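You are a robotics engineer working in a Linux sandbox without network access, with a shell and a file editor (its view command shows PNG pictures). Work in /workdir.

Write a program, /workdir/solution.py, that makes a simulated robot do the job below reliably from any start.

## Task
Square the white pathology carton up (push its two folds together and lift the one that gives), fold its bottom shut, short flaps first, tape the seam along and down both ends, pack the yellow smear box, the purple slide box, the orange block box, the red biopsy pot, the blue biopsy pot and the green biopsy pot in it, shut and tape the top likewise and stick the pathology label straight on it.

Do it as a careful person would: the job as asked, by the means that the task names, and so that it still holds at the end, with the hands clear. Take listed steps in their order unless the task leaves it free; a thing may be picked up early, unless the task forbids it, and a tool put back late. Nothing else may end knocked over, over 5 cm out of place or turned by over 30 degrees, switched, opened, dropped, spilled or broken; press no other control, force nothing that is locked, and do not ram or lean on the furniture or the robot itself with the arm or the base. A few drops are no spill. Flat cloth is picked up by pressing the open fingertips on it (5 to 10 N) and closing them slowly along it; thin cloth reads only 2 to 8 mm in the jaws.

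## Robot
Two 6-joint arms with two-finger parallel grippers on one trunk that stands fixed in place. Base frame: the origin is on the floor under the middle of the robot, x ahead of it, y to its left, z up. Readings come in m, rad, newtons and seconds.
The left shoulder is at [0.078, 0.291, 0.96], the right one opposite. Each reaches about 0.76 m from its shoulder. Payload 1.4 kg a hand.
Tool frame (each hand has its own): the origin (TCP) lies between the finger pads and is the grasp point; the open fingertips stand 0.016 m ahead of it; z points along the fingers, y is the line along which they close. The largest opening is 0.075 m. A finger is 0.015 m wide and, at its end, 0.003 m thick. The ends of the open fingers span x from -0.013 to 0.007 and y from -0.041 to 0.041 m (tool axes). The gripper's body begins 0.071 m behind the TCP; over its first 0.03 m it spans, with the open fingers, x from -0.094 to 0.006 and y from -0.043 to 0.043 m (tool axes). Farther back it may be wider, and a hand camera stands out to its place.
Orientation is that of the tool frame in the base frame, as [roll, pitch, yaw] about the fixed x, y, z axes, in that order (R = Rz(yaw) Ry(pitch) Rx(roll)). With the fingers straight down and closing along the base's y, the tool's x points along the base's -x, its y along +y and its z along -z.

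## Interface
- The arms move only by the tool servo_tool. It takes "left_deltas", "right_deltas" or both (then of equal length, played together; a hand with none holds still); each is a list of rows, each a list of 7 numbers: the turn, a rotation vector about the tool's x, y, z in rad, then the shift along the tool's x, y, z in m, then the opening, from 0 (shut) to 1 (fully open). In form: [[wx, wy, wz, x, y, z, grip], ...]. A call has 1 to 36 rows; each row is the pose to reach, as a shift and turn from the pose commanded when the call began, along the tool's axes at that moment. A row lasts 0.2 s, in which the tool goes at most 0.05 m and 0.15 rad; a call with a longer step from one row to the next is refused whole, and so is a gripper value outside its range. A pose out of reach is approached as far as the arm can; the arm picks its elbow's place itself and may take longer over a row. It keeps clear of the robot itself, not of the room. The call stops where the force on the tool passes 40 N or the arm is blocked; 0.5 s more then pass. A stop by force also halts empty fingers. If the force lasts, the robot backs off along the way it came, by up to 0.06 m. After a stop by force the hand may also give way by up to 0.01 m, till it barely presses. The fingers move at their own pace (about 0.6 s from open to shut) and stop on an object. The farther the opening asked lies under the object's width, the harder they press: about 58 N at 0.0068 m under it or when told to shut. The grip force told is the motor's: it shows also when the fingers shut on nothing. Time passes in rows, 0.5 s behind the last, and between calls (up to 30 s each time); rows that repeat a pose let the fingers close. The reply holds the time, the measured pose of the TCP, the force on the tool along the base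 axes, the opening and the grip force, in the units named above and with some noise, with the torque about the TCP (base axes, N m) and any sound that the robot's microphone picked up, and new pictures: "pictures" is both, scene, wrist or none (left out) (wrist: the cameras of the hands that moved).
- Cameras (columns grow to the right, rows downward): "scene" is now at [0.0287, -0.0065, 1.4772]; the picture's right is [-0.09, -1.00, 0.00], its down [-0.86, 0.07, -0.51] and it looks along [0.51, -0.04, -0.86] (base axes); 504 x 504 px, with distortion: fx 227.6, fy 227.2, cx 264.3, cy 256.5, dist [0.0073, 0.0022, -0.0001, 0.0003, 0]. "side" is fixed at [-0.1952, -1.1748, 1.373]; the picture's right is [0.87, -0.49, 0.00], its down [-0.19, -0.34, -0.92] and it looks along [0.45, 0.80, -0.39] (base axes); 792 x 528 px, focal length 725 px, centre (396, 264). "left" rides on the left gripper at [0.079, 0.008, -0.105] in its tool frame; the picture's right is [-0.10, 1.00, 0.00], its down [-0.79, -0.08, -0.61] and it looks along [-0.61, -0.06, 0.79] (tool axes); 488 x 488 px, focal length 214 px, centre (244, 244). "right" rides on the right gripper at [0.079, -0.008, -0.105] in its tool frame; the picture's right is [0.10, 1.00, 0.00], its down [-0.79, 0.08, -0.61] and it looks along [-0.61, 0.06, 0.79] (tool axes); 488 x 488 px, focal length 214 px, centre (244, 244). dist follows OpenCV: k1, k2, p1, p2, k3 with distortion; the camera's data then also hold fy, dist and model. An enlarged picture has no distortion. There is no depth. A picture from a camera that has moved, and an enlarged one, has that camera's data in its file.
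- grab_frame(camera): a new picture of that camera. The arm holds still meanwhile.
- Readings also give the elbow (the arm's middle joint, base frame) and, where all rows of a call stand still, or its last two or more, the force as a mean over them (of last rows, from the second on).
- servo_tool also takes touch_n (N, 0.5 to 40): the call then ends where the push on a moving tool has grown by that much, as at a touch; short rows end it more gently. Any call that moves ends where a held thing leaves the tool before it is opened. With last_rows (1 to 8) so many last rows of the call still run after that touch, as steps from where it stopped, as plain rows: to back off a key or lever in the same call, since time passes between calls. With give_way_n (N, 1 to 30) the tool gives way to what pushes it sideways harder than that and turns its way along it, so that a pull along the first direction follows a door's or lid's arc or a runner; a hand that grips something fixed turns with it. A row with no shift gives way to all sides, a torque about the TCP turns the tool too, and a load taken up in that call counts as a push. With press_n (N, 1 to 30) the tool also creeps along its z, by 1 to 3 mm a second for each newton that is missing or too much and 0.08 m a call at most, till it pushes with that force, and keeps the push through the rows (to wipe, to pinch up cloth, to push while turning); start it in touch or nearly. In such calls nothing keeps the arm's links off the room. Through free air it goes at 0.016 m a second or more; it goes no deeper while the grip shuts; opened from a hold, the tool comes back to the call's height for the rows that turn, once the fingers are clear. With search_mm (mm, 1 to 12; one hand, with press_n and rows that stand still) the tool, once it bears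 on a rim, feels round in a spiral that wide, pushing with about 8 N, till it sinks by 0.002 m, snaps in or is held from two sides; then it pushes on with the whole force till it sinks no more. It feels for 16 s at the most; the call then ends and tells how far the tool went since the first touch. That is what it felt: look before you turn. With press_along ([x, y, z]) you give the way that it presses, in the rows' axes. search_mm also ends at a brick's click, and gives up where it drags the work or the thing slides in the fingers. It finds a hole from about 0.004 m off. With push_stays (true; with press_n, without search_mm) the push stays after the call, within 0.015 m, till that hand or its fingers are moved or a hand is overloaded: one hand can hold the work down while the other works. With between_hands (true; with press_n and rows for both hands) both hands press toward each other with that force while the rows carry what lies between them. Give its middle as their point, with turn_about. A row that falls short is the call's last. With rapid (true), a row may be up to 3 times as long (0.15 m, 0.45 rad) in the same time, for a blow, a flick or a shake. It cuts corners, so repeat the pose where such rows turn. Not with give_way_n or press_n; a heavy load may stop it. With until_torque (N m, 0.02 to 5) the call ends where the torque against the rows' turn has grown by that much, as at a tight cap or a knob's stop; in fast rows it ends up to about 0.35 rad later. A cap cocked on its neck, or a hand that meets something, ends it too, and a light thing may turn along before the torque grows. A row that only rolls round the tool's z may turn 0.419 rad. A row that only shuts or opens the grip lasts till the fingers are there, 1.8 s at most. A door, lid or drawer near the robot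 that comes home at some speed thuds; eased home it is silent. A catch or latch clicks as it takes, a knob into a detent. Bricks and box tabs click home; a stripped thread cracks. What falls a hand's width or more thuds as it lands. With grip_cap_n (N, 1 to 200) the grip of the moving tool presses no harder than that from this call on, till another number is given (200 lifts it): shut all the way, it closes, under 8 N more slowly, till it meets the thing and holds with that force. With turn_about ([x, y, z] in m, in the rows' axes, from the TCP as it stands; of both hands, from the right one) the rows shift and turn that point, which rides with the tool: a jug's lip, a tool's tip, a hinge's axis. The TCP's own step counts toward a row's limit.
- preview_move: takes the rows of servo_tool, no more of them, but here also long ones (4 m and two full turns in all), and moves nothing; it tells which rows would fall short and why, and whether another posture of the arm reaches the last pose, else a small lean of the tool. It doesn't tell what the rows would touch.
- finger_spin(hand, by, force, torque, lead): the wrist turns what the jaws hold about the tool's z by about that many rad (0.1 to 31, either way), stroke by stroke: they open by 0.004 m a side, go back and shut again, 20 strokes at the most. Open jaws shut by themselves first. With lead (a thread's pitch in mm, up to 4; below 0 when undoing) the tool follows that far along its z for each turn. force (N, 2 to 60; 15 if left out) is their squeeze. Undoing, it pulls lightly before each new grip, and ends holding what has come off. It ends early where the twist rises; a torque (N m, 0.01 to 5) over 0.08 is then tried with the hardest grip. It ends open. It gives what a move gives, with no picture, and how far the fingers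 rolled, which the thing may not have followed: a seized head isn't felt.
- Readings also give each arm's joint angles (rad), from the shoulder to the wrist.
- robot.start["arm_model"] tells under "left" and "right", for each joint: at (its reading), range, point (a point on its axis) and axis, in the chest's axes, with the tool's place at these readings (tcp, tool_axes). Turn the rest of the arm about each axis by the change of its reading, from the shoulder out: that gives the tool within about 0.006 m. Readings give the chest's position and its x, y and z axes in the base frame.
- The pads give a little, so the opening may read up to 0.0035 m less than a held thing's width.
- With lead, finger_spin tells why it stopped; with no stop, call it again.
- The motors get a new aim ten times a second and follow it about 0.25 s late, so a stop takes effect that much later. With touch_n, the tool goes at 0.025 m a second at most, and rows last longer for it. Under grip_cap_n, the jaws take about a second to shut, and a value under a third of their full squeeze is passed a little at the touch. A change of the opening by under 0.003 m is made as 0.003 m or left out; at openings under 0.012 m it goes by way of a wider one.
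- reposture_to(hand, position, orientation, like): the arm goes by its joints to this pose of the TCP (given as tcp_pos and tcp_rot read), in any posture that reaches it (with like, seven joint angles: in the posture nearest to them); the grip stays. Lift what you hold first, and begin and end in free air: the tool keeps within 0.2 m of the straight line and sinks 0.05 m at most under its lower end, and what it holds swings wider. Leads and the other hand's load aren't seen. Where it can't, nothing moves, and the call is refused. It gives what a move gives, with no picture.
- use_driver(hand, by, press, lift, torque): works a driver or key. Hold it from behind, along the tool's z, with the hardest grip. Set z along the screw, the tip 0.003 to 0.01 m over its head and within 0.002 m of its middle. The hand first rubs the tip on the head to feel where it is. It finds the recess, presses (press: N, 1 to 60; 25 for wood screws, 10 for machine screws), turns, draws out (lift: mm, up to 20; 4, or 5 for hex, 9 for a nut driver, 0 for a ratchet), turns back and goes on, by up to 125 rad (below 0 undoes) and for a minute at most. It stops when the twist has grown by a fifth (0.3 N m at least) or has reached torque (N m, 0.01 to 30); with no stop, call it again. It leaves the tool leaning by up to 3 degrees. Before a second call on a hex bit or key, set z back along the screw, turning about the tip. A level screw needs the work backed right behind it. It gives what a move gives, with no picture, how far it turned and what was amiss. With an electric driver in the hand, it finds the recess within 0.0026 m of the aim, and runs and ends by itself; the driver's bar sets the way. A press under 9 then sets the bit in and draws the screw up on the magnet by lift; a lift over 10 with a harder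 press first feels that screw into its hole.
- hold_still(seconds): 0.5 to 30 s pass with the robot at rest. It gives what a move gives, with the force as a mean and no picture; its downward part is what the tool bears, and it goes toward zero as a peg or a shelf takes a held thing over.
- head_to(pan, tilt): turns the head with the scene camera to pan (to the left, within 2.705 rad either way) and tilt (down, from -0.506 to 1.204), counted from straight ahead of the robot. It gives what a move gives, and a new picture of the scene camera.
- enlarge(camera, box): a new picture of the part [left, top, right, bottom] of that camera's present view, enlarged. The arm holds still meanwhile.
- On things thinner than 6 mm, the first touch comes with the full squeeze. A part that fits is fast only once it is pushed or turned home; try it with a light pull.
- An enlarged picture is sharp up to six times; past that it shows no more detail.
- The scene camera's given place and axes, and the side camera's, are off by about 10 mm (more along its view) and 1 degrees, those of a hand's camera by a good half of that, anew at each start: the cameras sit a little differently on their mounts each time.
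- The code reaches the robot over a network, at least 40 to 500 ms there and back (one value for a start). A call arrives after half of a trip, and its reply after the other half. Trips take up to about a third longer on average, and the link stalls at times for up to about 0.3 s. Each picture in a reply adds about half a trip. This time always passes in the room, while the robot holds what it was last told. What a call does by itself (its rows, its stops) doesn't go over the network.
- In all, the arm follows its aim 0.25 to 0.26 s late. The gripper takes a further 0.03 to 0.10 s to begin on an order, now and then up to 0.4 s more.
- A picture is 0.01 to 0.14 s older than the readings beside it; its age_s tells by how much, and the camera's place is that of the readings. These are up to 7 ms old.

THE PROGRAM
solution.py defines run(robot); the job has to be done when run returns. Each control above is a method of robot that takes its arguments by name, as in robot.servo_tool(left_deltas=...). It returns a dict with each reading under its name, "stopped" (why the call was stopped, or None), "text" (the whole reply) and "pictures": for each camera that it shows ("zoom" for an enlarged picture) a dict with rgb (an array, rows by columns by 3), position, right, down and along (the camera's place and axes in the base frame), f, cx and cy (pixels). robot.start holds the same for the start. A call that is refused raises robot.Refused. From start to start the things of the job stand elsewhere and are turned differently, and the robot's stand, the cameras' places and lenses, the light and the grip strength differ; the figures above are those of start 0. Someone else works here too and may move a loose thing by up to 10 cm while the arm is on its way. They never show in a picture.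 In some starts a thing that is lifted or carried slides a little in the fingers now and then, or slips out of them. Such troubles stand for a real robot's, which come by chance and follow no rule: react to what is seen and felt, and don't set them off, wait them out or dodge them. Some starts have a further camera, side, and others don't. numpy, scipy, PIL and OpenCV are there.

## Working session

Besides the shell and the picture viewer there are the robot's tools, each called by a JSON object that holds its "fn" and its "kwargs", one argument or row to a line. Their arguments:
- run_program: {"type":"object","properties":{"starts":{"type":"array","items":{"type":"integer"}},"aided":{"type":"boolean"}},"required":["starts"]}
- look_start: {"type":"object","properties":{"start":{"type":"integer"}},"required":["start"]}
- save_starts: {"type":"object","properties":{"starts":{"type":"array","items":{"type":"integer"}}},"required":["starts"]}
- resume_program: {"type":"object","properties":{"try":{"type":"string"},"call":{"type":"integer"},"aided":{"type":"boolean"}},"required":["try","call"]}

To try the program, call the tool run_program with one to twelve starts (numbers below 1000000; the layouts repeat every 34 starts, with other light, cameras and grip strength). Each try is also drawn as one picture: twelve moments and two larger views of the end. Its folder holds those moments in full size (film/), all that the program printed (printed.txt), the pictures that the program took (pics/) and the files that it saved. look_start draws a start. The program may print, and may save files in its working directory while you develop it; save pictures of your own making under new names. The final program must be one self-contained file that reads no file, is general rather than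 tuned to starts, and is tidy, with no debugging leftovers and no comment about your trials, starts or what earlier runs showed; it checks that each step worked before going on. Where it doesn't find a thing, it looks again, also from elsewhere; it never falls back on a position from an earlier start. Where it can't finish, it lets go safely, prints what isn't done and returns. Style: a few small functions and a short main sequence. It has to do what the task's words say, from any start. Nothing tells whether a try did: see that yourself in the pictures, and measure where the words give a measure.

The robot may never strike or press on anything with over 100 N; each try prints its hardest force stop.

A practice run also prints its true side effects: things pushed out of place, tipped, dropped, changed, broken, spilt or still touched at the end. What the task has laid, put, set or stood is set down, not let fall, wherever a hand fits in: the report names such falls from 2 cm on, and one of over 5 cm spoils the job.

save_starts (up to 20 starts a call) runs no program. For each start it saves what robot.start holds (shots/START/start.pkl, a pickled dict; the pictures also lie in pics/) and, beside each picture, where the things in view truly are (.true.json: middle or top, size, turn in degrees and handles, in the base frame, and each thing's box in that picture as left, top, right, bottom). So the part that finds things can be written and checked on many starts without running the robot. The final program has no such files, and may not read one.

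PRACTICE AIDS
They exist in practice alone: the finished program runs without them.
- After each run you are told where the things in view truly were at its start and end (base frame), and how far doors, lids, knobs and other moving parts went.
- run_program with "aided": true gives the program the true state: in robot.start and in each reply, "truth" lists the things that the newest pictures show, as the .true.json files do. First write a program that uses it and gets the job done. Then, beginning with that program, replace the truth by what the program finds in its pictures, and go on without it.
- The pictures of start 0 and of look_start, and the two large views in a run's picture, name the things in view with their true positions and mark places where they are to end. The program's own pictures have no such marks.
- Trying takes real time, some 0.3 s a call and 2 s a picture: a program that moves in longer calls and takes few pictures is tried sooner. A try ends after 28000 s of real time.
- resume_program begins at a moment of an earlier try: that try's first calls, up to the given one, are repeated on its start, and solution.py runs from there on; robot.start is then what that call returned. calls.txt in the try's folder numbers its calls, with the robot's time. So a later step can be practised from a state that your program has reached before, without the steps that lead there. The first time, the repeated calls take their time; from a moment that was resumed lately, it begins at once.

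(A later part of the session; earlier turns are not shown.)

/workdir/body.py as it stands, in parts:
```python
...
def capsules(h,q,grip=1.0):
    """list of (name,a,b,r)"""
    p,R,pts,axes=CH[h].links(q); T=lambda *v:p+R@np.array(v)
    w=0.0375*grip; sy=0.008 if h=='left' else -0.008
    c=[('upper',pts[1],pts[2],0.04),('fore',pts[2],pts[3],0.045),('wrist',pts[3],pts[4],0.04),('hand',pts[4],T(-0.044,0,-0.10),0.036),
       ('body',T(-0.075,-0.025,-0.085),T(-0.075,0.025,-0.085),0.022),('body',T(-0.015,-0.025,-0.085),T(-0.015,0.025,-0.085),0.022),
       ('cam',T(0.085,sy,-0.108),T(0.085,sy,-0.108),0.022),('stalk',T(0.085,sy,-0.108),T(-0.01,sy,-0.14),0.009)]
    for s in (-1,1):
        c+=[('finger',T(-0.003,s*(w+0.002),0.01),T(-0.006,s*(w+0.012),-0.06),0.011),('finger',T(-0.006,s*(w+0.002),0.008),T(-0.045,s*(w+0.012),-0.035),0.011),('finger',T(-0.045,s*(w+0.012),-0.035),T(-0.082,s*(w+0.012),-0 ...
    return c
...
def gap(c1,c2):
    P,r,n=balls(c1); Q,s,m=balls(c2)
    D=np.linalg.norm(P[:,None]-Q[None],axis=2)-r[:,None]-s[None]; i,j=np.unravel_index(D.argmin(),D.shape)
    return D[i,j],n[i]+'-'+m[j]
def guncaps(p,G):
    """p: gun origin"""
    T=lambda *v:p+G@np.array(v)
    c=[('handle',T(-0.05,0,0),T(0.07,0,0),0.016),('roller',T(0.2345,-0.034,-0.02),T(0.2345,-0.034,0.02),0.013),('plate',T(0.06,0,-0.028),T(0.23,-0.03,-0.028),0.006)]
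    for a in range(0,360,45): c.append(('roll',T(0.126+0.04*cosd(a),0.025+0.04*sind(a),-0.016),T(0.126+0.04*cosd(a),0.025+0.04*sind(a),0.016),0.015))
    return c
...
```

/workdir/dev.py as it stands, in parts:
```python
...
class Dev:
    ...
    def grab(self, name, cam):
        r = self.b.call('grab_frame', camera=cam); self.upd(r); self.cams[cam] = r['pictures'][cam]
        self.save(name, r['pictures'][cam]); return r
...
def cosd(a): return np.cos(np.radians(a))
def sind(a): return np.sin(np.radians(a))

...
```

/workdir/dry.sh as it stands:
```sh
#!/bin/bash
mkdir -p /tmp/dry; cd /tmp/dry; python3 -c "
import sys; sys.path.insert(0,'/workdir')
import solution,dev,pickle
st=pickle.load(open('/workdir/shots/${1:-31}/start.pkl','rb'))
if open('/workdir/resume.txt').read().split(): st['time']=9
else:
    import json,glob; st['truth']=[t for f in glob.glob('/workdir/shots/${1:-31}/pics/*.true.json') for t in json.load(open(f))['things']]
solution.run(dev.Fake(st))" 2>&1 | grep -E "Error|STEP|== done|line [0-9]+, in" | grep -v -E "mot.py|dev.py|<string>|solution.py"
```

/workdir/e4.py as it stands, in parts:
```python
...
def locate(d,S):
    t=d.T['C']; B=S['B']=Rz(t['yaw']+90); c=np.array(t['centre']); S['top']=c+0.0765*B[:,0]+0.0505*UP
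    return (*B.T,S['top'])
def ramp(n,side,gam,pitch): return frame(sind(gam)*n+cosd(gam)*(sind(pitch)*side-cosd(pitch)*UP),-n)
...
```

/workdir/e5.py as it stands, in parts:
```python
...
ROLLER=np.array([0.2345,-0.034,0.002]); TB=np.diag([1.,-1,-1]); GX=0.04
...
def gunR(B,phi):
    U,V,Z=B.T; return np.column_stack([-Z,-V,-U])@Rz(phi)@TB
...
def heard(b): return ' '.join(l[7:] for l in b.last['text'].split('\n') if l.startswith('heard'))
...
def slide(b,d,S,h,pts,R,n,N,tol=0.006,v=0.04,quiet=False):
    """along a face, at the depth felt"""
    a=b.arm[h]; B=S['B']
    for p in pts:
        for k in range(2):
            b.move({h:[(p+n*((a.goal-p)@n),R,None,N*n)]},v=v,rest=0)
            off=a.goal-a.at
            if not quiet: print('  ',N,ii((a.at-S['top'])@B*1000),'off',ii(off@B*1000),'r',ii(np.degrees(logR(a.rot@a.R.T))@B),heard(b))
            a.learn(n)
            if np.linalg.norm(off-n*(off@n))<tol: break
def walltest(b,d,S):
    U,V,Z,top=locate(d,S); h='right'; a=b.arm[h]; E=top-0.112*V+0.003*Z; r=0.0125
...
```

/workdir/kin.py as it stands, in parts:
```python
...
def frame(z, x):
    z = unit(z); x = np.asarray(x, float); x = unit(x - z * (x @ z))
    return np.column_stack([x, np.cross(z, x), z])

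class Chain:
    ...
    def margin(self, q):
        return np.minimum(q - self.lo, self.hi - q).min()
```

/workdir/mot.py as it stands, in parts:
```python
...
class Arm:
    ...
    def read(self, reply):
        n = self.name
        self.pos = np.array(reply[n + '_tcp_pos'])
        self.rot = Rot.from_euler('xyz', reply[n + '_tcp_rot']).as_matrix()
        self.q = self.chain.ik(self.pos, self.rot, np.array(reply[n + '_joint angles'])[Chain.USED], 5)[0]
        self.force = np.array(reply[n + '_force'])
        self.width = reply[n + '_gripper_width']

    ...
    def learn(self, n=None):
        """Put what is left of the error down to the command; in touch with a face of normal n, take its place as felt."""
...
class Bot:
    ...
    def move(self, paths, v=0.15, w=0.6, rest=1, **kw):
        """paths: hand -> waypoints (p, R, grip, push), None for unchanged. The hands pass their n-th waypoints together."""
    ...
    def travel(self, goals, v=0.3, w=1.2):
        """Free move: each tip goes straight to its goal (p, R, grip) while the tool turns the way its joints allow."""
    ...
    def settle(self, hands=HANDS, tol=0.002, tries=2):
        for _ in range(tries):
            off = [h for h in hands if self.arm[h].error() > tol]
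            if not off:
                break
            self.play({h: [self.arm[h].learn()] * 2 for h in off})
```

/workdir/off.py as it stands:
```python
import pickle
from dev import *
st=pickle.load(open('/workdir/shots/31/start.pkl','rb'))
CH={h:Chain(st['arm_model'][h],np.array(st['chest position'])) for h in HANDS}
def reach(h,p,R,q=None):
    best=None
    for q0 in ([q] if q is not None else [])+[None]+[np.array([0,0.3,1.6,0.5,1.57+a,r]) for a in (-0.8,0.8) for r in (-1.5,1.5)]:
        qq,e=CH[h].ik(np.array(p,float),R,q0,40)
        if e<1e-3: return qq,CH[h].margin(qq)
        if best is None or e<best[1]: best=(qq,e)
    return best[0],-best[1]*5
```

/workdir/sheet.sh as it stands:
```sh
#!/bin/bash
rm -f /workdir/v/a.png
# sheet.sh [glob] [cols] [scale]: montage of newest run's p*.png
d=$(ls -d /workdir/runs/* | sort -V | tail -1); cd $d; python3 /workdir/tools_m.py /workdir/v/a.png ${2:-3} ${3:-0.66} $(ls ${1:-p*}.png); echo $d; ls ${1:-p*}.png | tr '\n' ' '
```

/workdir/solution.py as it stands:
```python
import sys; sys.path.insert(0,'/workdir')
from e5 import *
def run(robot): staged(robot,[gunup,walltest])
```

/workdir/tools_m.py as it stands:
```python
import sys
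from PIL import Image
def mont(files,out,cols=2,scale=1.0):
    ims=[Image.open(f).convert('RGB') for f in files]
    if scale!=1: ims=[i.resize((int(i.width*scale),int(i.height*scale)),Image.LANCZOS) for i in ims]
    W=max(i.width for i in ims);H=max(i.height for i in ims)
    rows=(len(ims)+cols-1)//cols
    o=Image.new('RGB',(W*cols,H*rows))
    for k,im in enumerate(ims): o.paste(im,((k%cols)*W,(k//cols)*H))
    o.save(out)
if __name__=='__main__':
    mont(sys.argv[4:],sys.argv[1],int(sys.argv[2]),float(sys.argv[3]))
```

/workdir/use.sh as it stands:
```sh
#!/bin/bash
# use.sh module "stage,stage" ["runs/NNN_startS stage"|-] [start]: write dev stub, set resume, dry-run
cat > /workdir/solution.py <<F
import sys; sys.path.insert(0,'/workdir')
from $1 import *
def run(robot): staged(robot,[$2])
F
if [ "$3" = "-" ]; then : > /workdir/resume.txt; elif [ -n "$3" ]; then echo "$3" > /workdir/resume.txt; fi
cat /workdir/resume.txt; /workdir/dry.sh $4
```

View /workdir/v/a.png

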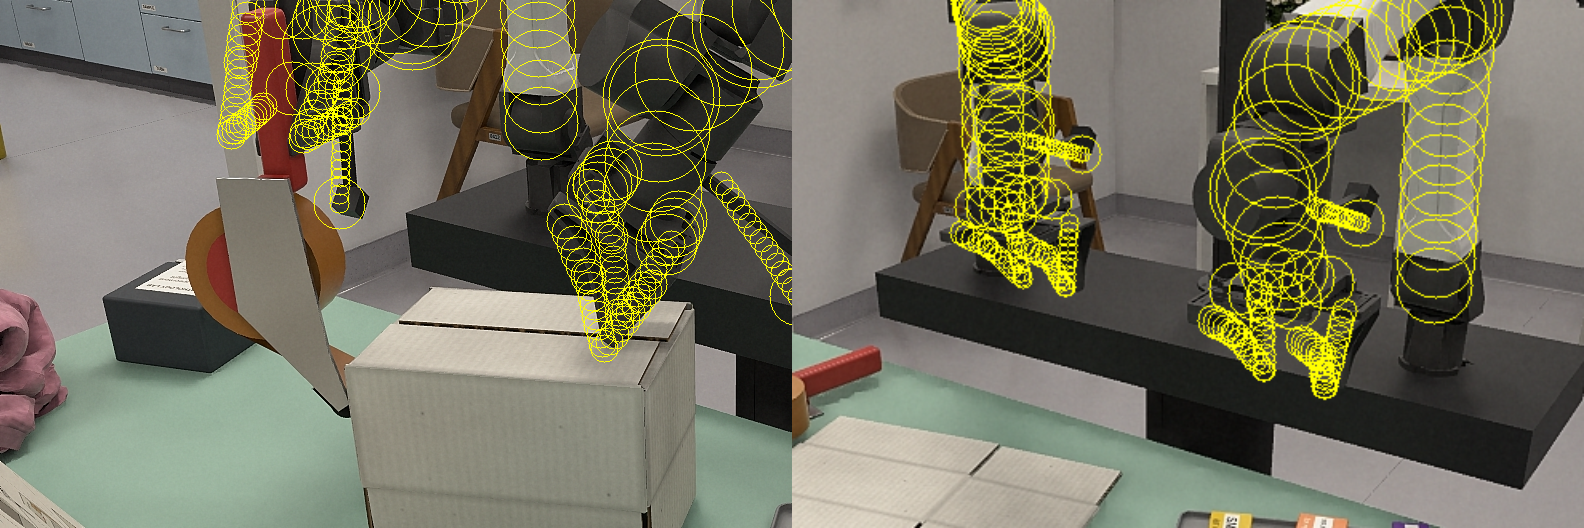

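```bash
cd /workdir; sed -i "s/('wrist',pts\[3\],pts\[4\],0.04)/('wrist',pts[3],pts[4],0.05)/" body.py; cat > s1.py <<'E'
from body import *
from e5 import ROLLER,TB,GX,gunR,ramp
import itertools,sys
tip=TB@(ROLLER-[GX,0,0])
KEY=[(-0.125,-0.05,-25),(-0.11,0.0125,-15),(-0.02,0.0125,0),(0.06,0.0125,35),(0.11,0.0125,55),(0.125,-0.05,58)]
def gunpath(B,top):
    U,V,Z=B.T; out=[]; q=None
    for v,z,phi in KEY:
        R=gunR(B,phi); p=top+v*V+z*Z-R@tip
        q,m=reach('right',p,R,q)
        if m<0.08: return None
        G=R@TB; out.append((q,m,capsules('right',q,0.3)+guncaps(p-G@[GX,0,0],G)))
    return out
mast=[('mast',np.array([-0.02,0,0.85]),np.array([-0.02,0,1.45]),0.04)]
for zt in (0.92,0.845):
  for th in (20,35,50,65):
    B=Rz(th); U,V,Z=B.T
    for c in itertools.product((0.40,0.45,0.50),(-0.12,-0.06,0,0.06)):
        top=np.r_[c,zt]; g=gunpath(B,top)
        if not g: continue
        best=(-1,)
        for u,v in ((0.062,-0.06),(0.062,0),(0.062,0.06)):
            for az,tilt,roll in itertools.product((0,30,60),(25,40,55),(0,90,-90)):
                out=cosd(az)*U+sind(az)*V; R=ramp(-out,np.cross(out,UP),tilt,0)@Rz(roll)
                q,e=CH['left'].ik(top+u*U+v*V-0.016*R[:,2],R,None,25)
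                if e>1e-3 or CH['left'].margin(q)<0.1: continue
                cl=capsules('left',q,0); m=min(gap(cl,k[2]) for k in g[2:])
                if m[0]>best[0]: best=(round(m[0],3),m[1],v,az,tilt,roll)
        print(zt,th,c,'margin %.2f'%min(k[1] for k in g),'mast %.2f'%min(gap(mast,k[2])[0] for k in g),best,flush=True)
E
time python3 s1.py
```

```text
0.92 20 (0.4, -0.12) margin 0.50 mast 0.05 (np.float64(-0.023), 'fore-finger', 0.06, 60, 40, 0)
0.92 20 (0.4, -0.06) margin 0.48 mast 0.04 (np.float64(-0.017), 'fore-finger', 0.06, 60, 55, 0)
0.92 20 (0.4, 0) margin 0.46 mast 0.04 (np.float64(-0.044), 'upper-wrist', 0.06, 60, 55, 0)
0.92 20 (0.4, 0.06) margin 0.45 mast 0.04 (np.float64(-0.046), 'fore-finger', -0.06, 60, 55, -90)
0.92 20 (0.45, -0.12) margin 0.62 mast 0.08 (np.float64(-0.041), 'fore-handle', 0.06, 60, 55, 0)
0.92 20 (0.45, -0.06) margin 0.58 mast 0.07 (np.float64(-0.041), 'fore-finger', 0.06, 60, 55, 0)
0.92 20 (0.45, 0) margin 0.55 mast 0.06 (np.float64(-0.05), 'upper-wrist', 0.06, 60, 55, 0)
0.92 20 (0.5, -0.12) margin 0.66 mast 0.11 (-1,)
0.92 20 (0.5, -0.06) margin 0.68 mast 0.10 (-1,)
0.92 20 (0.5, 0) margin 0.64 mast 0.09 (-1,)
0.92 35 (0.4, -0.12) margin 0.46 mast 0.01 (np.float64(0.005), 'upper-handle', 0.06, 30, 55, -90)
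0.92 35 (0.4, -0.06) margin 0.56 mast 0.02 (np.float64(-0.001), 'finger-roll', 0.06, 60, 40, 0)
0.92 35 (0.4, 0) margin 0.64 mast 0.01 (np.float64(0.001), 'fore-handle', 0.06, 60, 55, 0)
0.92 35 (0.4, 0.06) margin 0.63 mast 0.01 (np.float64(-0.031), 'upper-body', 0.06, 60, 55, 0)
0.92 35 (0.45, -0.12) margin 0.47 mast 0.06 (np.float64(-0.002), 'cam-roll', 0.06, 60, 55, -90)
0.92 35 (0.45, -0.06) margin 0.57 mast 0.05 (np.float64(-0.009), 'fore-handle', 0.06, 60, 40, 0)
0.92 35 (0.45, 0) margin 0.70 mast 0.04 (np.float64(-0.008), 'fore-handle', 0.06, 60, 55, 0)
0.92 35 (0.45, 0.06) margin 0.73 mast 0.04 (np.float64(-0.015), 'upper-body', 0.06, 60, 55, 0)
0.92 35 (0.5, -0.12) margin 0.49 mast 0.09 (np.float64(-0.005), 'fore-handle', 0.06, 60, 55, -90)
0.92 35 (0.5, -0.06) margin 0.59 mast 0.08 (np.float64(-0.03), 'fore-handle', 0.06, 60, 55, -90)
0.92 35 (0.5, 0) margin 0.72 mast 0.07 (np.float64(-0.022), 'fore-handle', 0.06, 60, 55, 0)
0.92 35 (0.5, 0.06) margin 0.82 mast 0.07 (np.float64(-0.029), 'fore-finger', 0.06, 60, 55, 0)
0.92 50 (0.4, -0.12) margin 0.35 mast 0.00 (np.float64(0.025), 'finger-roller', 0, 30, 55, -90)
0.92 50 (0.4, -0.06) margin 0.43 mast -0.01 (np.float64(0.036), 'finger-plate', -0.06, 30, 55, -90)
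0.92 50 (0.4, 0) margin 0.51 mast -0.01 (np.float64(0.008), 'body-roll', 0, 60, 55, 0)
0.92 50 (0.4, 0.06) margin 0.62 mast -0.01 (np.float64(-0.001), 'upper-handle', 0.06, 60, 55, 0)
0.92 50 (0.45, -0.12) margin 0.37 mast 0.05 (np.float64(0.024), 'finger-roller', 0, 30, 55, 0)
0.92 50 (0.45, -0.06) margin 0.43 mast 0.03 (np.float64(0.025), 'finger-roller', 0, 30, 55, -90)
0.92 50 (0.45, 0) margin 0.51 mast 0.03 (np.float64(0.008), 'upper-handle', 0.06, 30, 55, 0)
0.92 50 (0.45, 0.06) margin 0.63 mast 0.03 (np.float64(0.005), 'upper-handle', 0, 60, 55, 0)
0.92 50 (0.5, -0.12) margin 0.39 mast 0.09 (np.float64(0.018), 'finger-roller', 0.06, 30, 55, 0)
0.92 50 (0.5, -0.06) margin 0.44 mast 0.08 (np.float64(0.021), 'finger-roller', 0.06, 30, 55, -90)
0.92 50 (0.5, 0) margin 0.53 mast 0.07 (np.float64(0.002), 'fore-handle', 0.06, 60, 55, 0)
0.92 50 (0.5, 0.06) margin 0.64 mast 0.06 (np.float64(-0.001), 'finger-roll', 0.06, 60, 40, 0)
0.92 65 (0.4, -0.06) margin 0.23 mast 0.01 (np.float64(0.036), 'finger-plate', -0.06, 30, 55, -90)
0.92 65 (0.4, 0) margin 0.40 mast -0.02 (np.float64(0.036), 'finger-plate', -0.06, 30, 55, -90)
0.92 65 (0.4, 0.06) margin 0.46 mast -0.02 (np.float64(0.036), 'finger-plate', -0.06, 30, 55, -90)
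0.92 65 (0.45, -0.06) margin 0.25 mast 0.05 (np.float64(0.036), 'finger-plate', -0.06, 30, 55, -90)
0.92 65 (0.45, 0) margin 0.40 mast 0.03 (np.float64(0.036), 'finger-plate', -0.06, 30, 55, -90)
0.92 65 (0.45, 0.06) margin 0.46 mast 0.02 (np.float64(0.033), 'upper-handle', -0.06, 30, 55, -90)
0.845 20 (0.4, -0.12) margin 0.26 mast 0.05 (np.float64(0.002), 'body-plate', 0.06, 60, 55, 0)
0.845 20 (0.4, -0.06) margin 0.24 mast 0.04 (np.float64(0.001), 'fore-handle', 0.06, 60, 55, 0)
0.845 20 (0.4, 0) margin 0.23 mast 0.04 (np.float64(-0.029), 'upper-wrist', 0.06, 60, 55, 0)
0.845 20 (0.4, 0.06) margin 0.24 mast 0.03 (np.float64(-0.065), 'upper-wrist', -0.06, 60, 55, 0)
0.845 20 (0.45, -0.12) margin 0.34 mast 0.08 (np.float64(-0.007), 'fore-handle', 0.06, 60, 55, 0)
0.845 20 (0.45, -0.06) margin 0.31 mast 0.07 (np.float64(0.0), 'fore-handle', 0.06, 60, 55, 0)
0.845 20 (0.45, 0) margin 0.30 mast 0.06 (np.float64(-0.032), 'upper-wrist', 0.06, 60, 55, 0)
0.845 20 (0.45, 0.06) margin 0.31 mast 0.06 (np.float64(-0.063), 'upper-hand', 0.06, 60, 40, -90)
0.845 20 (0.5, -0.12) margin 0.43 mast 0.11 (np.float64(-0.041), 'fore-handle', 0.06, 60, 55, 0)
0.845 20 (0.5, -0.06) margin 0.41 mast 0.10 (np.float64(-0.046), 'fore-finger', 0.06, 60, 55, 0)
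0.845 20 (0.5, 0) margin 0.40 mast 0.09 (np.float64(-0.046), 'fore-body', 0.06, 60, 55, 0)
0.845 35 (0.4, -0.12) margin 0.14 mast 0.02 (np.float64(0.018), 'finger-roller', 0.06, 30, 55, 0)
0.845 35 (0.4, -0.06) margin 0.30 mast 0.02 (np.float64(0.008), 'body-roll', 0, 60, 55, 0)
0.845 35 (0.4, 0) margin 0.36 mast 0.01 (np.float64(0.002), 'body-plate', 0.06, 60, 55, 0)
0.845 35 (0.4, 0.06) margin 0.37 mast 0.01 (np.float64(-0.021), 'upper-body', 0.06, 60, 55, 0)
0.845 35 (0.45, -0.12) margin 0.16 mast 0.06 (np.float64(0.008), 'body-roll', 0, 60, 55, 0)
0.845 35 (0.45, -0.06) margin 0.31 mast 0.05 (np.float64(0.005), 'fore-handle', 0, 60, 55, 0)
0.845 35 (0.45, 0) margin 0.46 mast 0.04 (np.float64(0.002), 'body-plate', 0.06, 60, 55, 0)
0.845 35 (0.45, 0.06) margin 0.47 mast 0.04 (np.float64(-0.006), 'upper-wrist', 0.06, 60, 55, 0)
0.845 35 (0.5, -0.12) margin 0.20 mast 0.09 (np.float64(0.001), 'fore-handle', 0.06, 60, 55, 0)
0.845 35 (0.5, -0.06) margin 0.35 mast 0.08 (np.float64(0.002), 'body-plate', 0.06, 60, 55, 0)
0.845 35 (0.5, 0) margin 0.51 mast 0.07 (np.float64(0.002), 'body-plate', 0.06, 60, 55, 0)
0.845 35 (0.5, 0.06) margin 0.58 mast 0.06 (np.float64(-0.003), 'fore-handle', 0.06, 60, 55, 0)
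0.845 50 (0.4, 0) margin 0.22 mast -0.01 (np.float64(0.018), 'finger-roller', 0.06, 30, 55, 0)
0.845 50 (0.4, 0.06) margin 0.39 mast -0.01 (np.float64(-0.003), 'upper-handle', 0.06, 60, 55, 0)
0.845 50 (0.45, 0) margin 0.23 mast 0.03 (np.float64(0.018), 'finger-roller', 0.06, 30, 55, 0)
0.845 50 (0.45, 0.06) margin 0.39 mast 0.03 (np.float64(0.005), 'fore-handle', 0, 60, 55, 0)
0.845 50 (0.5, -0.06) margin 0.11 mast 0.08 (np.float64(0.021), 'finger-roller', 0.06, 30, 55, -90)
0.845 50 (0.5, 0) margin 0.26 mast 0.07 (np.float64(0.018), 'finger-roller', 0.06, 30, 55, 0)
0.845 50 (0.5, 0.06) margin 0.42 mast 0.06 (np.float64(0.002), 'body-plate', 0.06, 60, 55, 0)
0.845 65 (0.4, 0.06) margin 0.14 mast -0.02 (np.float64(0.031), 'upper-handle', -0.06, 30, 55, -90)
0.845 65 (0.45, 0.06) margin 0.15 mast 0.03 (np.float64(0.029), 'upper-handle', -0.06, 30, 55, -90)
real	0m33.878s
user	0m32.939s
sys	0m1.024s
```

```bash
cd /workdir; cat >> e5.py <<'E'
def corner(b,d,S,h,E,ns,Rs,N,r=0.0125):
    """round an edge E; the roller's offset from the felt face is kept"""
    a=b.arm[h]
    for n,R in zip(ns,Rs):
        b.move({h:[(E-r*n,R,None,N*n)]},v=0.03,rest=0); off=a.goal-a.at
        print('  c',N,ii((a.at-S['top'])@S['B']*1000),'off',ii(off@S['B']*1000),heard(b))
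def tape2(b,d,S):
    U,V,Z,top=locate(d,S); h='right'; a=b.arm[h]; E=top-0.112*V+0.003*Z; r=0.0125; B=S['B']
    slide(b,d,S,h,[E-0.012*Z,E],gunR(B,-25),V,6)
    E0=E+V*((a.at-E)@V+r)+0.004*Z
    corner(b,d,S,h,E0,[cosd(x)*V-sind(x)*Z for x in (30,60,90)],[gunR(B,p) for p in (-22,-18,-15)],4)
    for v,phi in ((-0.095,-12),(-0.07,-8),(-0.04,0)): slide(b,d,S,h,[top+v*V],gunR(B,phi),-Z,8)
    rep(d,'half',top,0.4)
    L=b.arm['left']; b.move({'left':[(None,None,None,0*Z),(L.goal+0.05*Z+0.03*V,)]}); b.travel({'left':([0.2,0.6,1.0],Rz(60)@Ry(-15)@DOWN,1)}); rep(d,'left off',top,0.4)
def tape3(b,d,S):
    U,V,Z,top=locate(d,S); h='right'; a=b.arm[h]; r=0.0125; B=S['B']
    for v,phi in ((-0.01,10),(0.02,20),(0.05,32),(0.08,44),(0.10,52)): slide(b,d,S,h,[top+v*V],gunR(B,phi),-Z,8)
    rep(d,'end',top+0.1*V,0.3); z=(a.at-top)@Z
    b.move({h:[(None,None,None,0*Z),(top+0.14*V+z*Z,gunR(B,58))]},v=0.03); print(heard(b)); rep(d,'past',top+0.1*V,0.3,[h])
    b.move({h:[(top+0.135*V-0.05*Z,)]},v=0.03); print(heard(b)); rep(d,'down',top+0.1*V,0.3,[h])
    for phi in (45,30,15):
        b.move({h:[(top+(0.135+(58-phi)*0.0005)*V-0.05*Z,gunR(B,phi))]},v=0.03,w=0.3); print(phi,heard(b)); rep(d,f'cut{phi}',top+0.1*V,0.3,[h])
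        if 'snap' in heard(b): break
    b.move({h:[(a.goal+0.04*V+0.02*Z,)]},v=0.03); print(heard(b)); rep(d,'away',top+0.1*V,0.3,[h])
E
./use.sh e5 "walltest,tape2,tape3" "runs/058_start31 walltest"
```

```text
runs/058_start31 walltest
== done tape2 call 219 t 351.0
== done tape3 call 237 t 351.0
```

{"fn": "resume_program", "kwargs": {
  "try": "runs/058_start31",
  "call": 206,
  "aided": true
}}

```text
start 31: the program crashed; ended at 386 s after 22 calls; force stops 0; side effects: lab tray was pushed out of place; lab gun is still touched; picture: runs/059_start31/film.png
truly, at the start (base frame, m): white pathology carton middle [0.418, -0.034, 0.742], turned -77.0 degrees; yellow smear box middle [0.347, 0.215, 0.755], turned 24.0 degrees; white pathology carton inside top [0.375, -0.044, 0.818], turned -77.0 degrees; purple slide box middle [0.283, 0.373, 0.759], turned 25.0 degrees; orange block box middle [0.315, 0.294, 0.761], turned 18.0 degrees; red biopsy pot middle [0.371, 0.408, 0.765], turned 22.0 degrees; blue biopsy pot middle [0.403, 0.33, 0.765], turned 22.0 degrees; green biopsy pot middle [0.435, 0.251, 0.765], turned 22.0 degrees; pathology label middle [0.34, -0.571, 0.815], turned -72.0 degrees; specimen tray middle [0.352, 0.309, 0.746], turned 22.0 degrees; white pathology carton left bottom flap middle [0.328, -0.019, 0.748], turned to 0.0 degrees (shut 90.0, open 0.0); white pathology carton front bottom flap middle [0.332, -0.054, 0.742], turned to 0.0 degrees (shut 90.0, open 0.0); white pathology carton left wall middle [0.41, 0.0, 0.748], turned to 2.0 degrees (shut 90.0, open 0.0); white pathology carton back bottom flap middle [0.366, -0.2, 0.751], turned to 0.0 degrees (shut 90.0, open 0.0); white pathology carton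 back wall middle [0.453, -0.18, 0.751], turned to 178.0 degrees (shut 90.0, open 0.0); white pathology carton left top flap middle [0.493, 0.02, 0.748], turned to 0.0 degrees (shut 90.0, open 0.0)
truly, at the end (base frame, m): white pathology carton middle [0.177, 0.164, 0.867], turned -89.0 degrees; yellow smear box middle [0.288, 0.316, 0.755], turned 11.0 degrees; white pathology carton inside top [0.252, 0.163, 0.915], turned -89.0 degrees; purple slide box middle [0.243, 0.474, 0.759], turned 18.0 degrees; orange block box middle [0.266, 0.392, 0.761], turned 11.0 degrees; red biopsy pot middle [0.335, 0.499, 0.765], turned 15.0 degrees; blue biopsy pot middle [0.357, 0.417, 0.765], turned 15.0 degrees; green biopsy pot middle [0.379, 0.335, 0.765], turned 15.0 degrees; pathology label middle [0.34, -0.571, 0.815], turned -72.0 degrees; red tape gun middle [0.352, 0.204, 1.19], turned -21.0 degrees; white pathology carton back bottom flap middle [0.297, 0.156, 0.946], turned to 53.3 degrees (shut 90.0, open 0.0); white pathology carton front bottom flap middle [0.204, 0.161, 0.942], turned to 51.9 degrees (shut 90.0, open 0.0); white pathology carton left bottom flap middle [0.249, 0.234, 0.916], turned to 97.0 degrees (shut 90.0, open 0.0); specimen tray middle [0.304, 0.404, 0.746], turned 15.0 degrees; white pathology carton left wall middle [0.252, 0.274, 0.875], turned to 87.5 degrees (shut 90.0, open 0.0); white pathology carton back wall middle [0.331, 0.16, 0.874], turned to 92.5 degrees (shut 90.0, open 0.0)
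truly, parts that move: white pathology carton left bottom flap turns from 90 (shut) to 0 (open) degrees: 0 at the start, 0 to 100.8 on the way, 97 at the end; white pathology carton front bottom flap turns from 90 (shut) to 0 (open) degrees: 0 at the start, 0 to 90.9 on the way, 51.9 at the end; white pathology carton left wall turns from 90 (shut) to 0 (open) degrees: 2 at the start, 2 to 90.1 on the way, 87.5 at the end; white pathology carton back bottom flap turns from 90 (shut) to 0 (open) degrees: 0 at the start, 0 to 91 on the way, 53.3 at the end; white pathology carton back wall turns from 90 (shut) to 0 (open) degrees: 178 at the start, 87.5 to 178 on the way, 92.5 at the end; white pathology carton left top flap turns from 90 (shut) to 0 (open) degrees: 0 at the start, 0 to 0 on the way, 0 at the end; white pathology carton right bottom flap turns from 90 (shut) to 0 (open) degrees: 95.2 at the start, 94.4 to 99.9 on the way, 94.4 at the end; white pathology carton right wall turns from 90 (shut) to 0 (open) degrees: 87.7 at the start, 87.6 to 92.5 on the way, 92.4 at the end
   6 [0 -127 -9] off [0 0 0] r [0 0 0] 
   6 [0 -127 0] off [0 0 3] r [0 0 0] 
  c 4 [-4 -128 6] off [4 3 8] 
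  c 4 [-7 -129 3] off [7 8 14] 
  c 4 [-13 -129 -6] off [13 15 26] 
   8 [-43 -126 -45] off [43 31 64] r [-5 11 -2] 
   8 [-7 -121 -148] off [7 26 103] r [-4 9 -3] snap
   NOTE 214 ['right hand out of reach, approached as far as the arm can: row 1 (row 1: joint 4 at its end (1 is at the shoulder); short by 0.033 m and 0.052 rad)']
   8 [85 -97 -158] off [-85 27 10] r [2 -7 -4] 
   8 [19 -83 -168] off [-19 13 10] r [1 -4 -2] 
   8 [0 -98 -166] off [0 58 -2] r [-5 -1 -7] 
   8 [-1 -83 -165] off [1 43 0] r [-4 -1 -6] 
    half bbf=91 fbf=91 lbf=101 lw=90 rbf=100 rw=90 [0.356, -0.017, 0.866] -71.0 90
    left off bbf=54 bw=88 fbf=54 rbf=95 rtf=1 rw=92 [0.271, 0.088, 0.87] -71.0 90
== done tape2 call 222 t 373.3
   8 [-70 -23 -115] off [70 13 -55] r [2 -2 6] 
   8 [-39 83 -53] off [39 -93 -61] r [6 -1 13] 
   8 [-24 41 -19] off [24 -21 -35] r [0 4 6] 
   8 [-8 7 -2] off [8 13 -17] r [-3 2 0] 
   8 [12 71 50] off [-12 -21 -52] r [6 -4 -1] 
   8 [9 63 130] off [-9 -13 -80] r [6 -4 -1] 
Traceback (most recent call last):
  File "solution.py", line 3, in run
    def run(robot): staged(robot,[walltest,tape2,tape3])
                    ~~~~~~^^^^^^^^^^^^^^^^^^^^^^^^^^^^^^
  File "/workdir/dev.py", line 70, in staged
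    f(b, d, S)
    ~^^^^^^^^^
  File "/workdir/e5.py", line 127, in tape3
    for v,phi in ((-0.01,10),(0.02,20),(0.05,32),(0.08,44),(0.10,52)): slide(b,d,S,h,[top+v*V],gunR(B,phi),-Z,8)
                                                                       ~~~~~^^^^^^^^^^^^^^^^^^^^^^^^^^^^^^^^^^^^
  File "/workdir/e5.py", line 90, in slide
    b.move({h:[(p+n*((a.goal-p)@n),R,None,N*n)]},v=v,rest=0)
    ~~~~~~^^^^^^^^^^^^^^^^^^^^^^^^^^^^^^^^^^^^^^^^^^^^^^^^^^
  File "/workdir/mot.py", line 133, in move
    rows[h].append(a.aim(now[0] + step * t - R @ a.tip, R, grip, now[3] + more * t))
                   ~~~~~^^^^^^^^^^^^^^^^^^^^^^^^^^^^^^^^^^^^^^^^^^^^^^^^^^^^^^^^^^^
  File "/workdir/mot.py", line 42, in aim
    raise ValueError(f'{self.name} cannot reach {np.round(p, 3)} {np.round(q, 2)} {miss:.3f}')
ValueError: right cannot reach [0.299 0.247 1.23 ] [ 1.43  0.88  0.39  0.27  2.66 -0.63] 0.008
```

```bash
cd /workdir; ./sheet.sh "p*" 3 0.6
```

```text
/workdir/runs/059_start31
p00_half.png p01_left off.png Traceback (most recent call last):
  File "/workdir/tools_m.py", line 12, in <module>
    mont(sys.argv[4:],sys.argv[1],int(sys.argv[2]),float(sys.argv[3]))
    ~~~~^^^^^^^^^^^^^^^^^^^^^^^^^^^^^^^^^^^^^^^^^^^^^^^^^^^^^^^^^^^^^^
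  File "/workdir/tools_m.py", line 4, in mont
    ims=[Image.open(f).convert('RGB') for f in files]
         ~~~~~~~~~~^^^
    fp = builtins.open(filename, "rb")
FileNotFoundError: [Errno 2] No such file or directory: 'p01_left'
```

View /workdir/v/a.png

```text
The path /workdir/v/a.png does not exist. Please provide a valid path.
```

```bash
cd /workdir
python3 - <<'E'
s=open('e5.py').read()
s=s.replace("""            a.learn(n)
""","""            a.learn(n)
            if abs((a.goal-p)@n+0.0125)>0.022: raise RuntimeError('lost the face')
""")
a=s.index("def tape2(")
z=s.index("    for v,phi in ((-0.095,-12)")
s=s[:a]+'''def tape2(b,d,S):
    U,V,Z,top=locate(d,S); h='right'; a=b.arm[h]; E=top-0.112*V+0.003*Z; r=0.0125; B=S['B']
    slide(b,d,S,h,[E-0.008*Z],gunR(B,-25),V,6)
    p=a.goal
    b.move({h:[(p+0.012*Z,None,None,3*V),(p+0.022*Z,None,None,1*V),(p+0.028*Z+0.008*V,None,None,0*V),(p+0.027*Z+0.022*V,gunR(B,-20))]},v=0.03); d.st('over',[h]); print(heard(b)); rep(d,'over',E,0.3)
    for N in (3,8): slide(b,d,S,h,[top-0.105*V],gunR(B,-20),-Z,N)
'''+s[z:]
s=s.replace("((-0.095,-12),(-0.07,-8),(-0.04,0))","((-0.085,-15),(-0.06,-8),(-0.035,0))").replace("'left off'","'leftoff'")
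open('e5.py','w').write(s)
E
./use.sh e5 "walltest,tape2,tape3" "runs/058_start31 walltest"
```

```text
runs/058_start31 walltest
== done tape2 call 219 t 351.0
== done tape3 call 237 t 351.0
```

{"fn": "resume_program", "kwargs": {
  "try": "runs/058_start31",
  "call": 206,
  "aided": true
}}

```text
start 31: the program ran to its end; ended at 400 s after 31 calls; force stops 0; side effects: lab gun is still touched; picture: runs/060_start31/film.png
truly, at the start (base frame, m): white pathology carton middle [0.418, -0.034, 0.742], turned -77.0 degrees; yellow smear box middle [0.347, 0.215, 0.755], turned 24.0 degrees; white pathology carton inside top [0.375, -0.044, 0.818], turned -77.0 degrees; purple slide box middle [0.283, 0.373, 0.759], turned 25.0 degrees; orange block box middle [0.315, 0.294, 0.761], turned 18.0 degrees; red biopsy pot middle [0.371, 0.408, 0.765], turned 22.0 degrees; blue biopsy pot middle [0.403, 0.33, 0.765], turned 22.0 degrees; green biopsy pot middle [0.435, 0.251, 0.765], turned 22.0 degrees; pathology label middle [0.34, -0.571, 0.815], turned -72.0 degrees; specimen tray middle [0.352, 0.309, 0.746], turned 22.0 degrees; white pathology carton left bottom flap middle [0.328, -0.019, 0.748], turned to 0.0 degrees (shut 90.0, open 0.0); white pathology carton front bottom flap middle [0.332, -0.054, 0.742], turned to 0.0 degrees (shut 90.0, open 0.0); white pathology carton left wall middle [0.41, 0.0, 0.748], turned to 2.0 degrees (shut 90.0, open 0.0); white pathology carton back bottom flap middle [0.366, -0.2, 0.751], turned to 0.0 degrees (shut 90.0, open 0.0); white pathology carton back wall middle [0.453, -0.18, 0.751], turned to 178.0 degrees (shut 90.0, open 0.0); white pathology carton left top flap middle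 [0.493, 0.02, 0.748], turned to 0.0 degrees (shut 90.0, open 0.0)
truly, at the end (base frame, m): white pathology carton middle [0.376, -0.055, 0.866], turned -66.0 degrees; yellow smear box middle [0.347, 0.215, 0.755], turned 24.0 degrees; white pathology carton inside top [0.447, -0.025, 0.911], turned -66.0 degrees; purple slide box middle [0.283, 0.373, 0.759], turned 25.0 degrees; orange block box middle [0.315, 0.294, 0.761], turned 18.0 degrees; red biopsy pot middle [0.371, 0.408, 0.765], turned 22.0 degrees; blue biopsy pot middle [0.403, 0.33, 0.765], turned 22.0 degrees; green biopsy pot middle [0.435, 0.251, 0.765], turned 22.0 degrees; pathology label middle [0.34, -0.571, 0.815], turned -72.0 degrees; red tape gun middle [0.382, 0.171, 1.04], turned -32.0 degrees; white pathology carton left bottom flap middle [0.417, 0.039, 0.908], turned to 97.4 degrees (shut 90.0, open 0.0); white pathology carton left wall middle [0.404, 0.075, 0.866], turned to 87.4 degrees (shut 90.0, open 0.0); white pathology carton front bottom flap middle [0.404, -0.043, 0.94], turned to 53.3 degrees (shut 90.0, open 0.0); white pathology carton back bottom flap middle [0.492, -0.012, 0.94], turned to 53.3 degrees (shut 90.0, open 0.0); white pathology carton left top flap middle [0.404, 0.075, 0.782], turned to 0.0 degrees (shut 90.0, open 0.0); white pathology carton back wall middle [0.52, 0.0, 0.866], turned to 92.6 degrees (shut 90.0, open 0.0)
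truly, parts that move: white pathology carton left bottom flap turns from 90 (shut) to 0 (open) degrees: 0 at the start, 0 to 97.5 on the way, 97.4 at the end; white pathology carton front bottom flap turns from 90 (shut) to 0 (open) degrees: 0 at the start, 0 to 90.5 on the way, 53.3 at the end; white pathology carton left wall turns from 90 (shut) to 0 (open) degrees: 2 at the start, 2 to 87.7 on the way, 87.4 at the end; white pathology carton back bottom flap turns from 90 (shut) to 0 (open) degrees: 0 at the start, 0 to 90.5 on the way, 53.3 at the end; white pathology carton back wall turns from 90 (shut) to 0 (open) degrees: 178 at the start, 92.3 to 178 on the way, 92.6 at the end; white pathology carton left top flap turns from 90 (shut) to 0 (open) degrees: 0 at the start, 0 to 0 on the way, 0 at the end; white pathology carton right bottom flap turns from 90 (shut) to 0 (open) degrees: 95.2 at the start, 95.2 to 95.3 on the way, 95.3 at the end; white pathology carton right wall turns from 90 (shut) to 0 (open) degrees: 87.6 at the start, 87.6 to 87.6 on the way, 87.6 at the end
   6 [0 -127 -6] off [0 0 1] r [0 0 0] 
over | r [490 -97 944] e[3 1 5] r[0 -2 1] F[0 0 3] 

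    over bbf=90 bw=92 fbf=90 lbf=98 lw=88 rbf=95 [0.375, -0.034, 0.866] -66.0 90
   3 [-1 -109 21] off [1 4 1] r [-2 0 1] 
   8 [0 -108 18] off [0 3 3] r [0 0 -1] 
   8 [0 -82 19] off [0 -3 0] r [0 0 0] 
   8 [1 -62 20] off [-1 2 -2] r [0 0 0] 
   8 [-2 -34 21] off [2 -1 0] r [0 0 0] 
    half bbf=90 bw=92 fbf=90 lbf=98 lw=88 rbf=95 [0.375, -0.034, 0.866] -66.0 90
    leftoff bbf=90 bw=92 fbf=53 lbf=98 rbf=95 rw=88 [0.372, -0.035, 0.866] -66.0 90
== done tape2 call 219 t 372.2
   8 [0 -9 23] off [0 -1 -2] r [0 0 0] snap
   8 [-1 19 23] off [1 1 0] r [0 0 0] 
   8 [0 53 23] off [0 -3 0] r [0 0 0] 
   8 [2 81 23] off [-2 -1 0] r [1 0 0] 
   8 [0 100 23] off [0 0 0] r [1 0 0] 
    end bbf=90 bw=92 fbf=53 lbf=98 ltf=0 lw=88 [0.37, -0.036, 0.866] -66.0 90

past | r [387 124 958] e[2 0 18] r[1 -2 0] F[1 1 1] 
    past bbf=53 fbf=53 lbf=98 ltf=0 lw=87 [0.367, -0.04, 0.866] -65.0 90

down | r [391 122 891] e[4 3 24] r[0 -2 0] F[0 0 1] 
    down bbf=53 fbf=53 lbf=98 ltf=0 lw=87 [0.367, -0.04, 0.866] -65.0 90
45 
cut45 | r [388 131 871] e[4 6 4] r[0 -1 0] F[0 -1 2] 
    cut45 bbf=53 fbf=53 lbf=98 ltf=0 lw=87 [0.367, -0.04, 0.866] -65.0 90
30 
cut30 | r [385 138 869] e[4 6 3] r[0 -1 0] F[0 0 3] 
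    cut30 bbf=53 bw=93 fbf=53 lbf=98 ltf=0 lw=87 [0.367, -0.04, 0.866] -65.0 90
15 
cut15 | r [379 145 870] e[1 6 3] r[0 -1 0] F[2 1 3] 
    cut15 bbf=53 bw=93 fbf=53 lbf=97 ltf=0 lw=87 [0.376, -0.055, 0.866] -66.0 90

away | r [365 181 903] e[3 6 16] r[2 -1 0] F[1 1 2] 
    away bbf=53 bw=93 fbf=53 lbf=97 ltf=0 lw=87 [0.376, -0.055, 0.866] -66.0 90
== done tape3 call 237 t 399.7
```

```bash
cd /workdir; ./sheet.sh "p*" 3 0.6
```

```text
/workdir/runs/060_start31
p00_over.png p01_half.png p02_leftoff.png p03_end.png p04_past.png p05_down.png p06_cut45.png p07_cut30.png p08_cut15.png p09_away.png 
```

View /workdir/v/a.png

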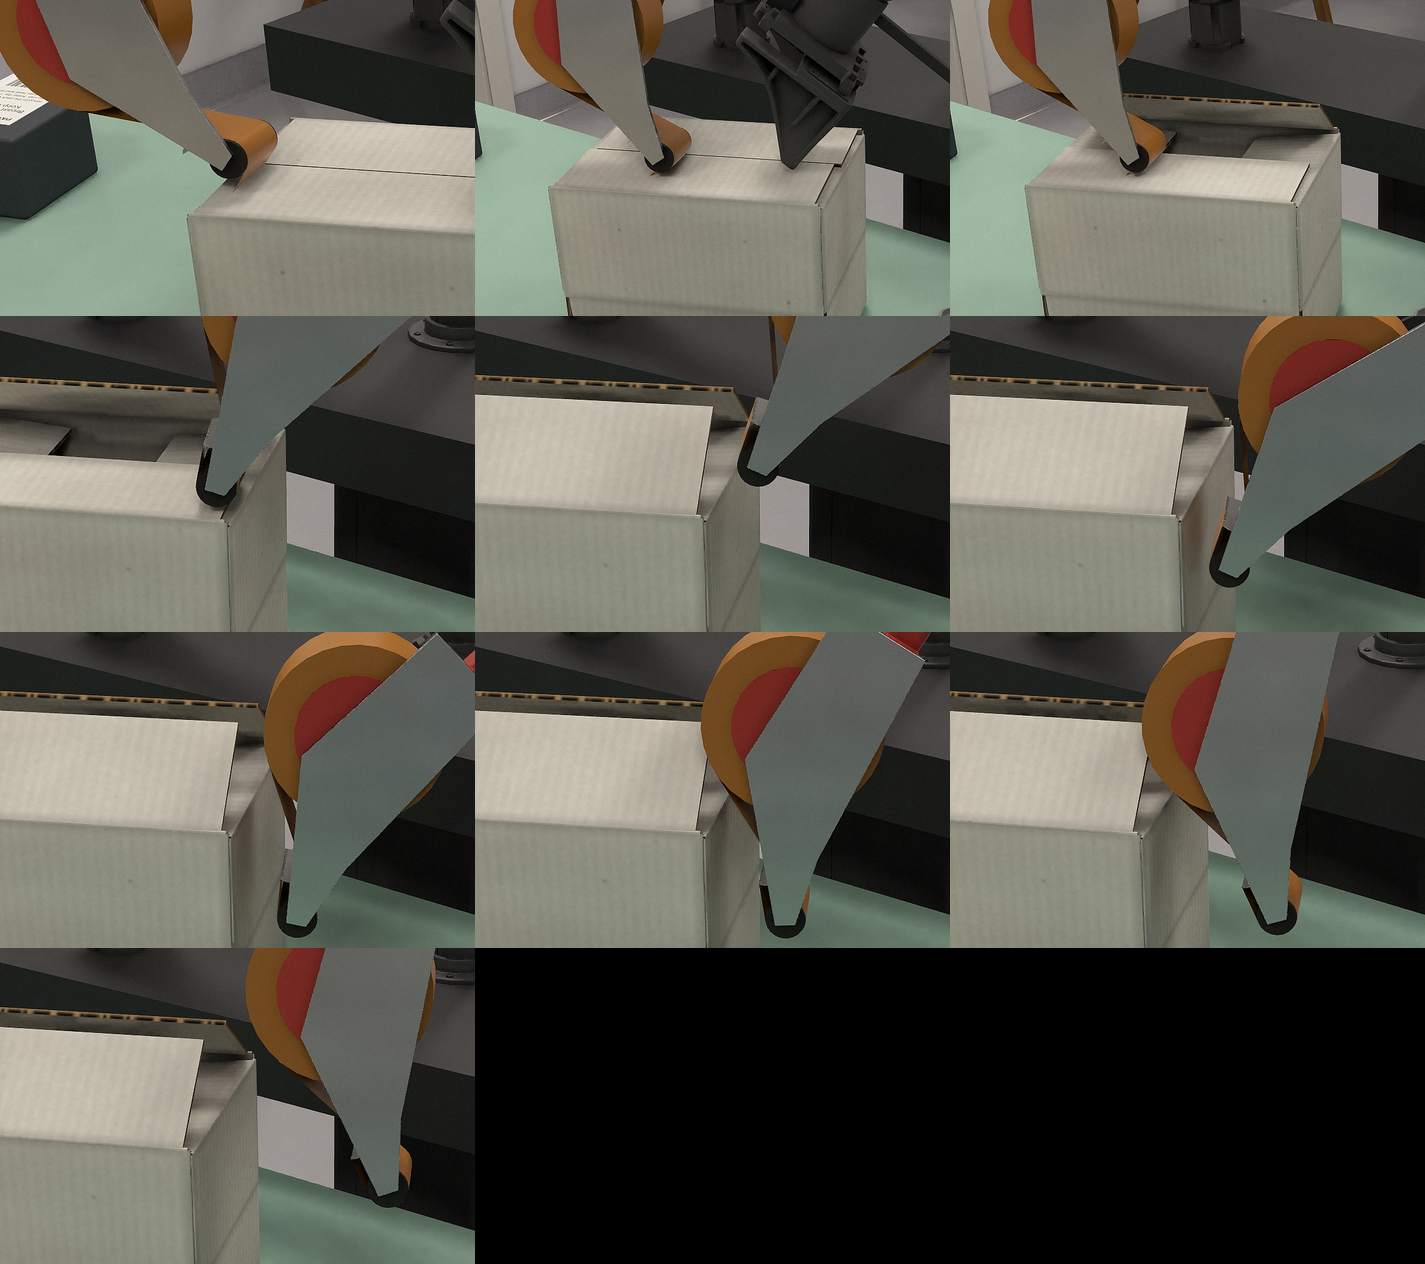

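```bash
cd /workdir
cat >> e5.py <<'E'
def step(b,d,S,p,phi,n,N):
    a=b.arm['right']; slide(b,d,S,'right',[p],gunR(S['B'],phi),n,N,tol=0.01,quiet=True)
    x=(a.at-S['top'])@S['B']*1000; print(f"[{phi} {N}N v{x[1]:.0f} z{x[2]:.0f} {heard(b)}]",end=' ')
def lookwall(b,d,S):
    U,V,Z=S['B'].T; a=b.arm['right']; top=S['top']
    b.move({'right':[(None,None,None,0*Z),(a.goal+0.05*Z,)]}); print(heard(b)); b.go('right',top-0.25*V+0.06*Z,gunR(S['B'],0)); print(heard(b)); a.tip=np.zeros(3)
    b.travel({'right':(top-0.22*V+0.0*Z-0.06*U,frame(-Z+0.15*V+0.2*U,-V),0)},w=0.6); d.grab('wall','right')
def angtest(b,d,S):
    U,V,Z,top=locate(d,S); h='right'; a=b.arm[h]; r=0.0125; B=S['B']; top=S['top']=top-0.008*U; E=top-0.112*V+0.003*Z
    b.go('left',push=-20*Z); b.settle([h],tries=3)
    b.move({h:[(E-(r+0.02)*V-0.05*Z,gunR(B,-25),0,0*Z)]},v=0.08); b.settle([h]); b.move({h:[(E-(r+0.003)*V-0.05*Z,)]},v=0.03)
    for z in (50,50,40,30,20,10,0): step(b,d,S,E-z/1000*Z,-25,V,7)
    p=a.goal
    b.move({h:[(p+0.006*Z,None,None,4*V),(p+0.014*Z,None,None,1*V),(p+0.02*Z+0.008*V,None,None,0*V),(p+0.019*Z+0.02*V,gunR(B,-10))]},v=0.03); print(heard(b))
    for v,phi,N in ((-107,10,3),(-107,15,8),(-95,15,8),(-83,15,8),(-71,0,8),(-59,-10,8),(-47,-20,8),(-35,-30,8),(-25,-30,8)): step(b,d,S,top+v/1000*V,phi,-Z,N)
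    rep(d,'top',top-0.05*V,0.3)
E
./use.sh e5 "gunup,angtest,lookwall" "runs/055_start31 gunup"
```

```text
runs/055_start31 gunup
== done angtest call 200 t 319.3
== done lookwall call 205 t 319.3
```

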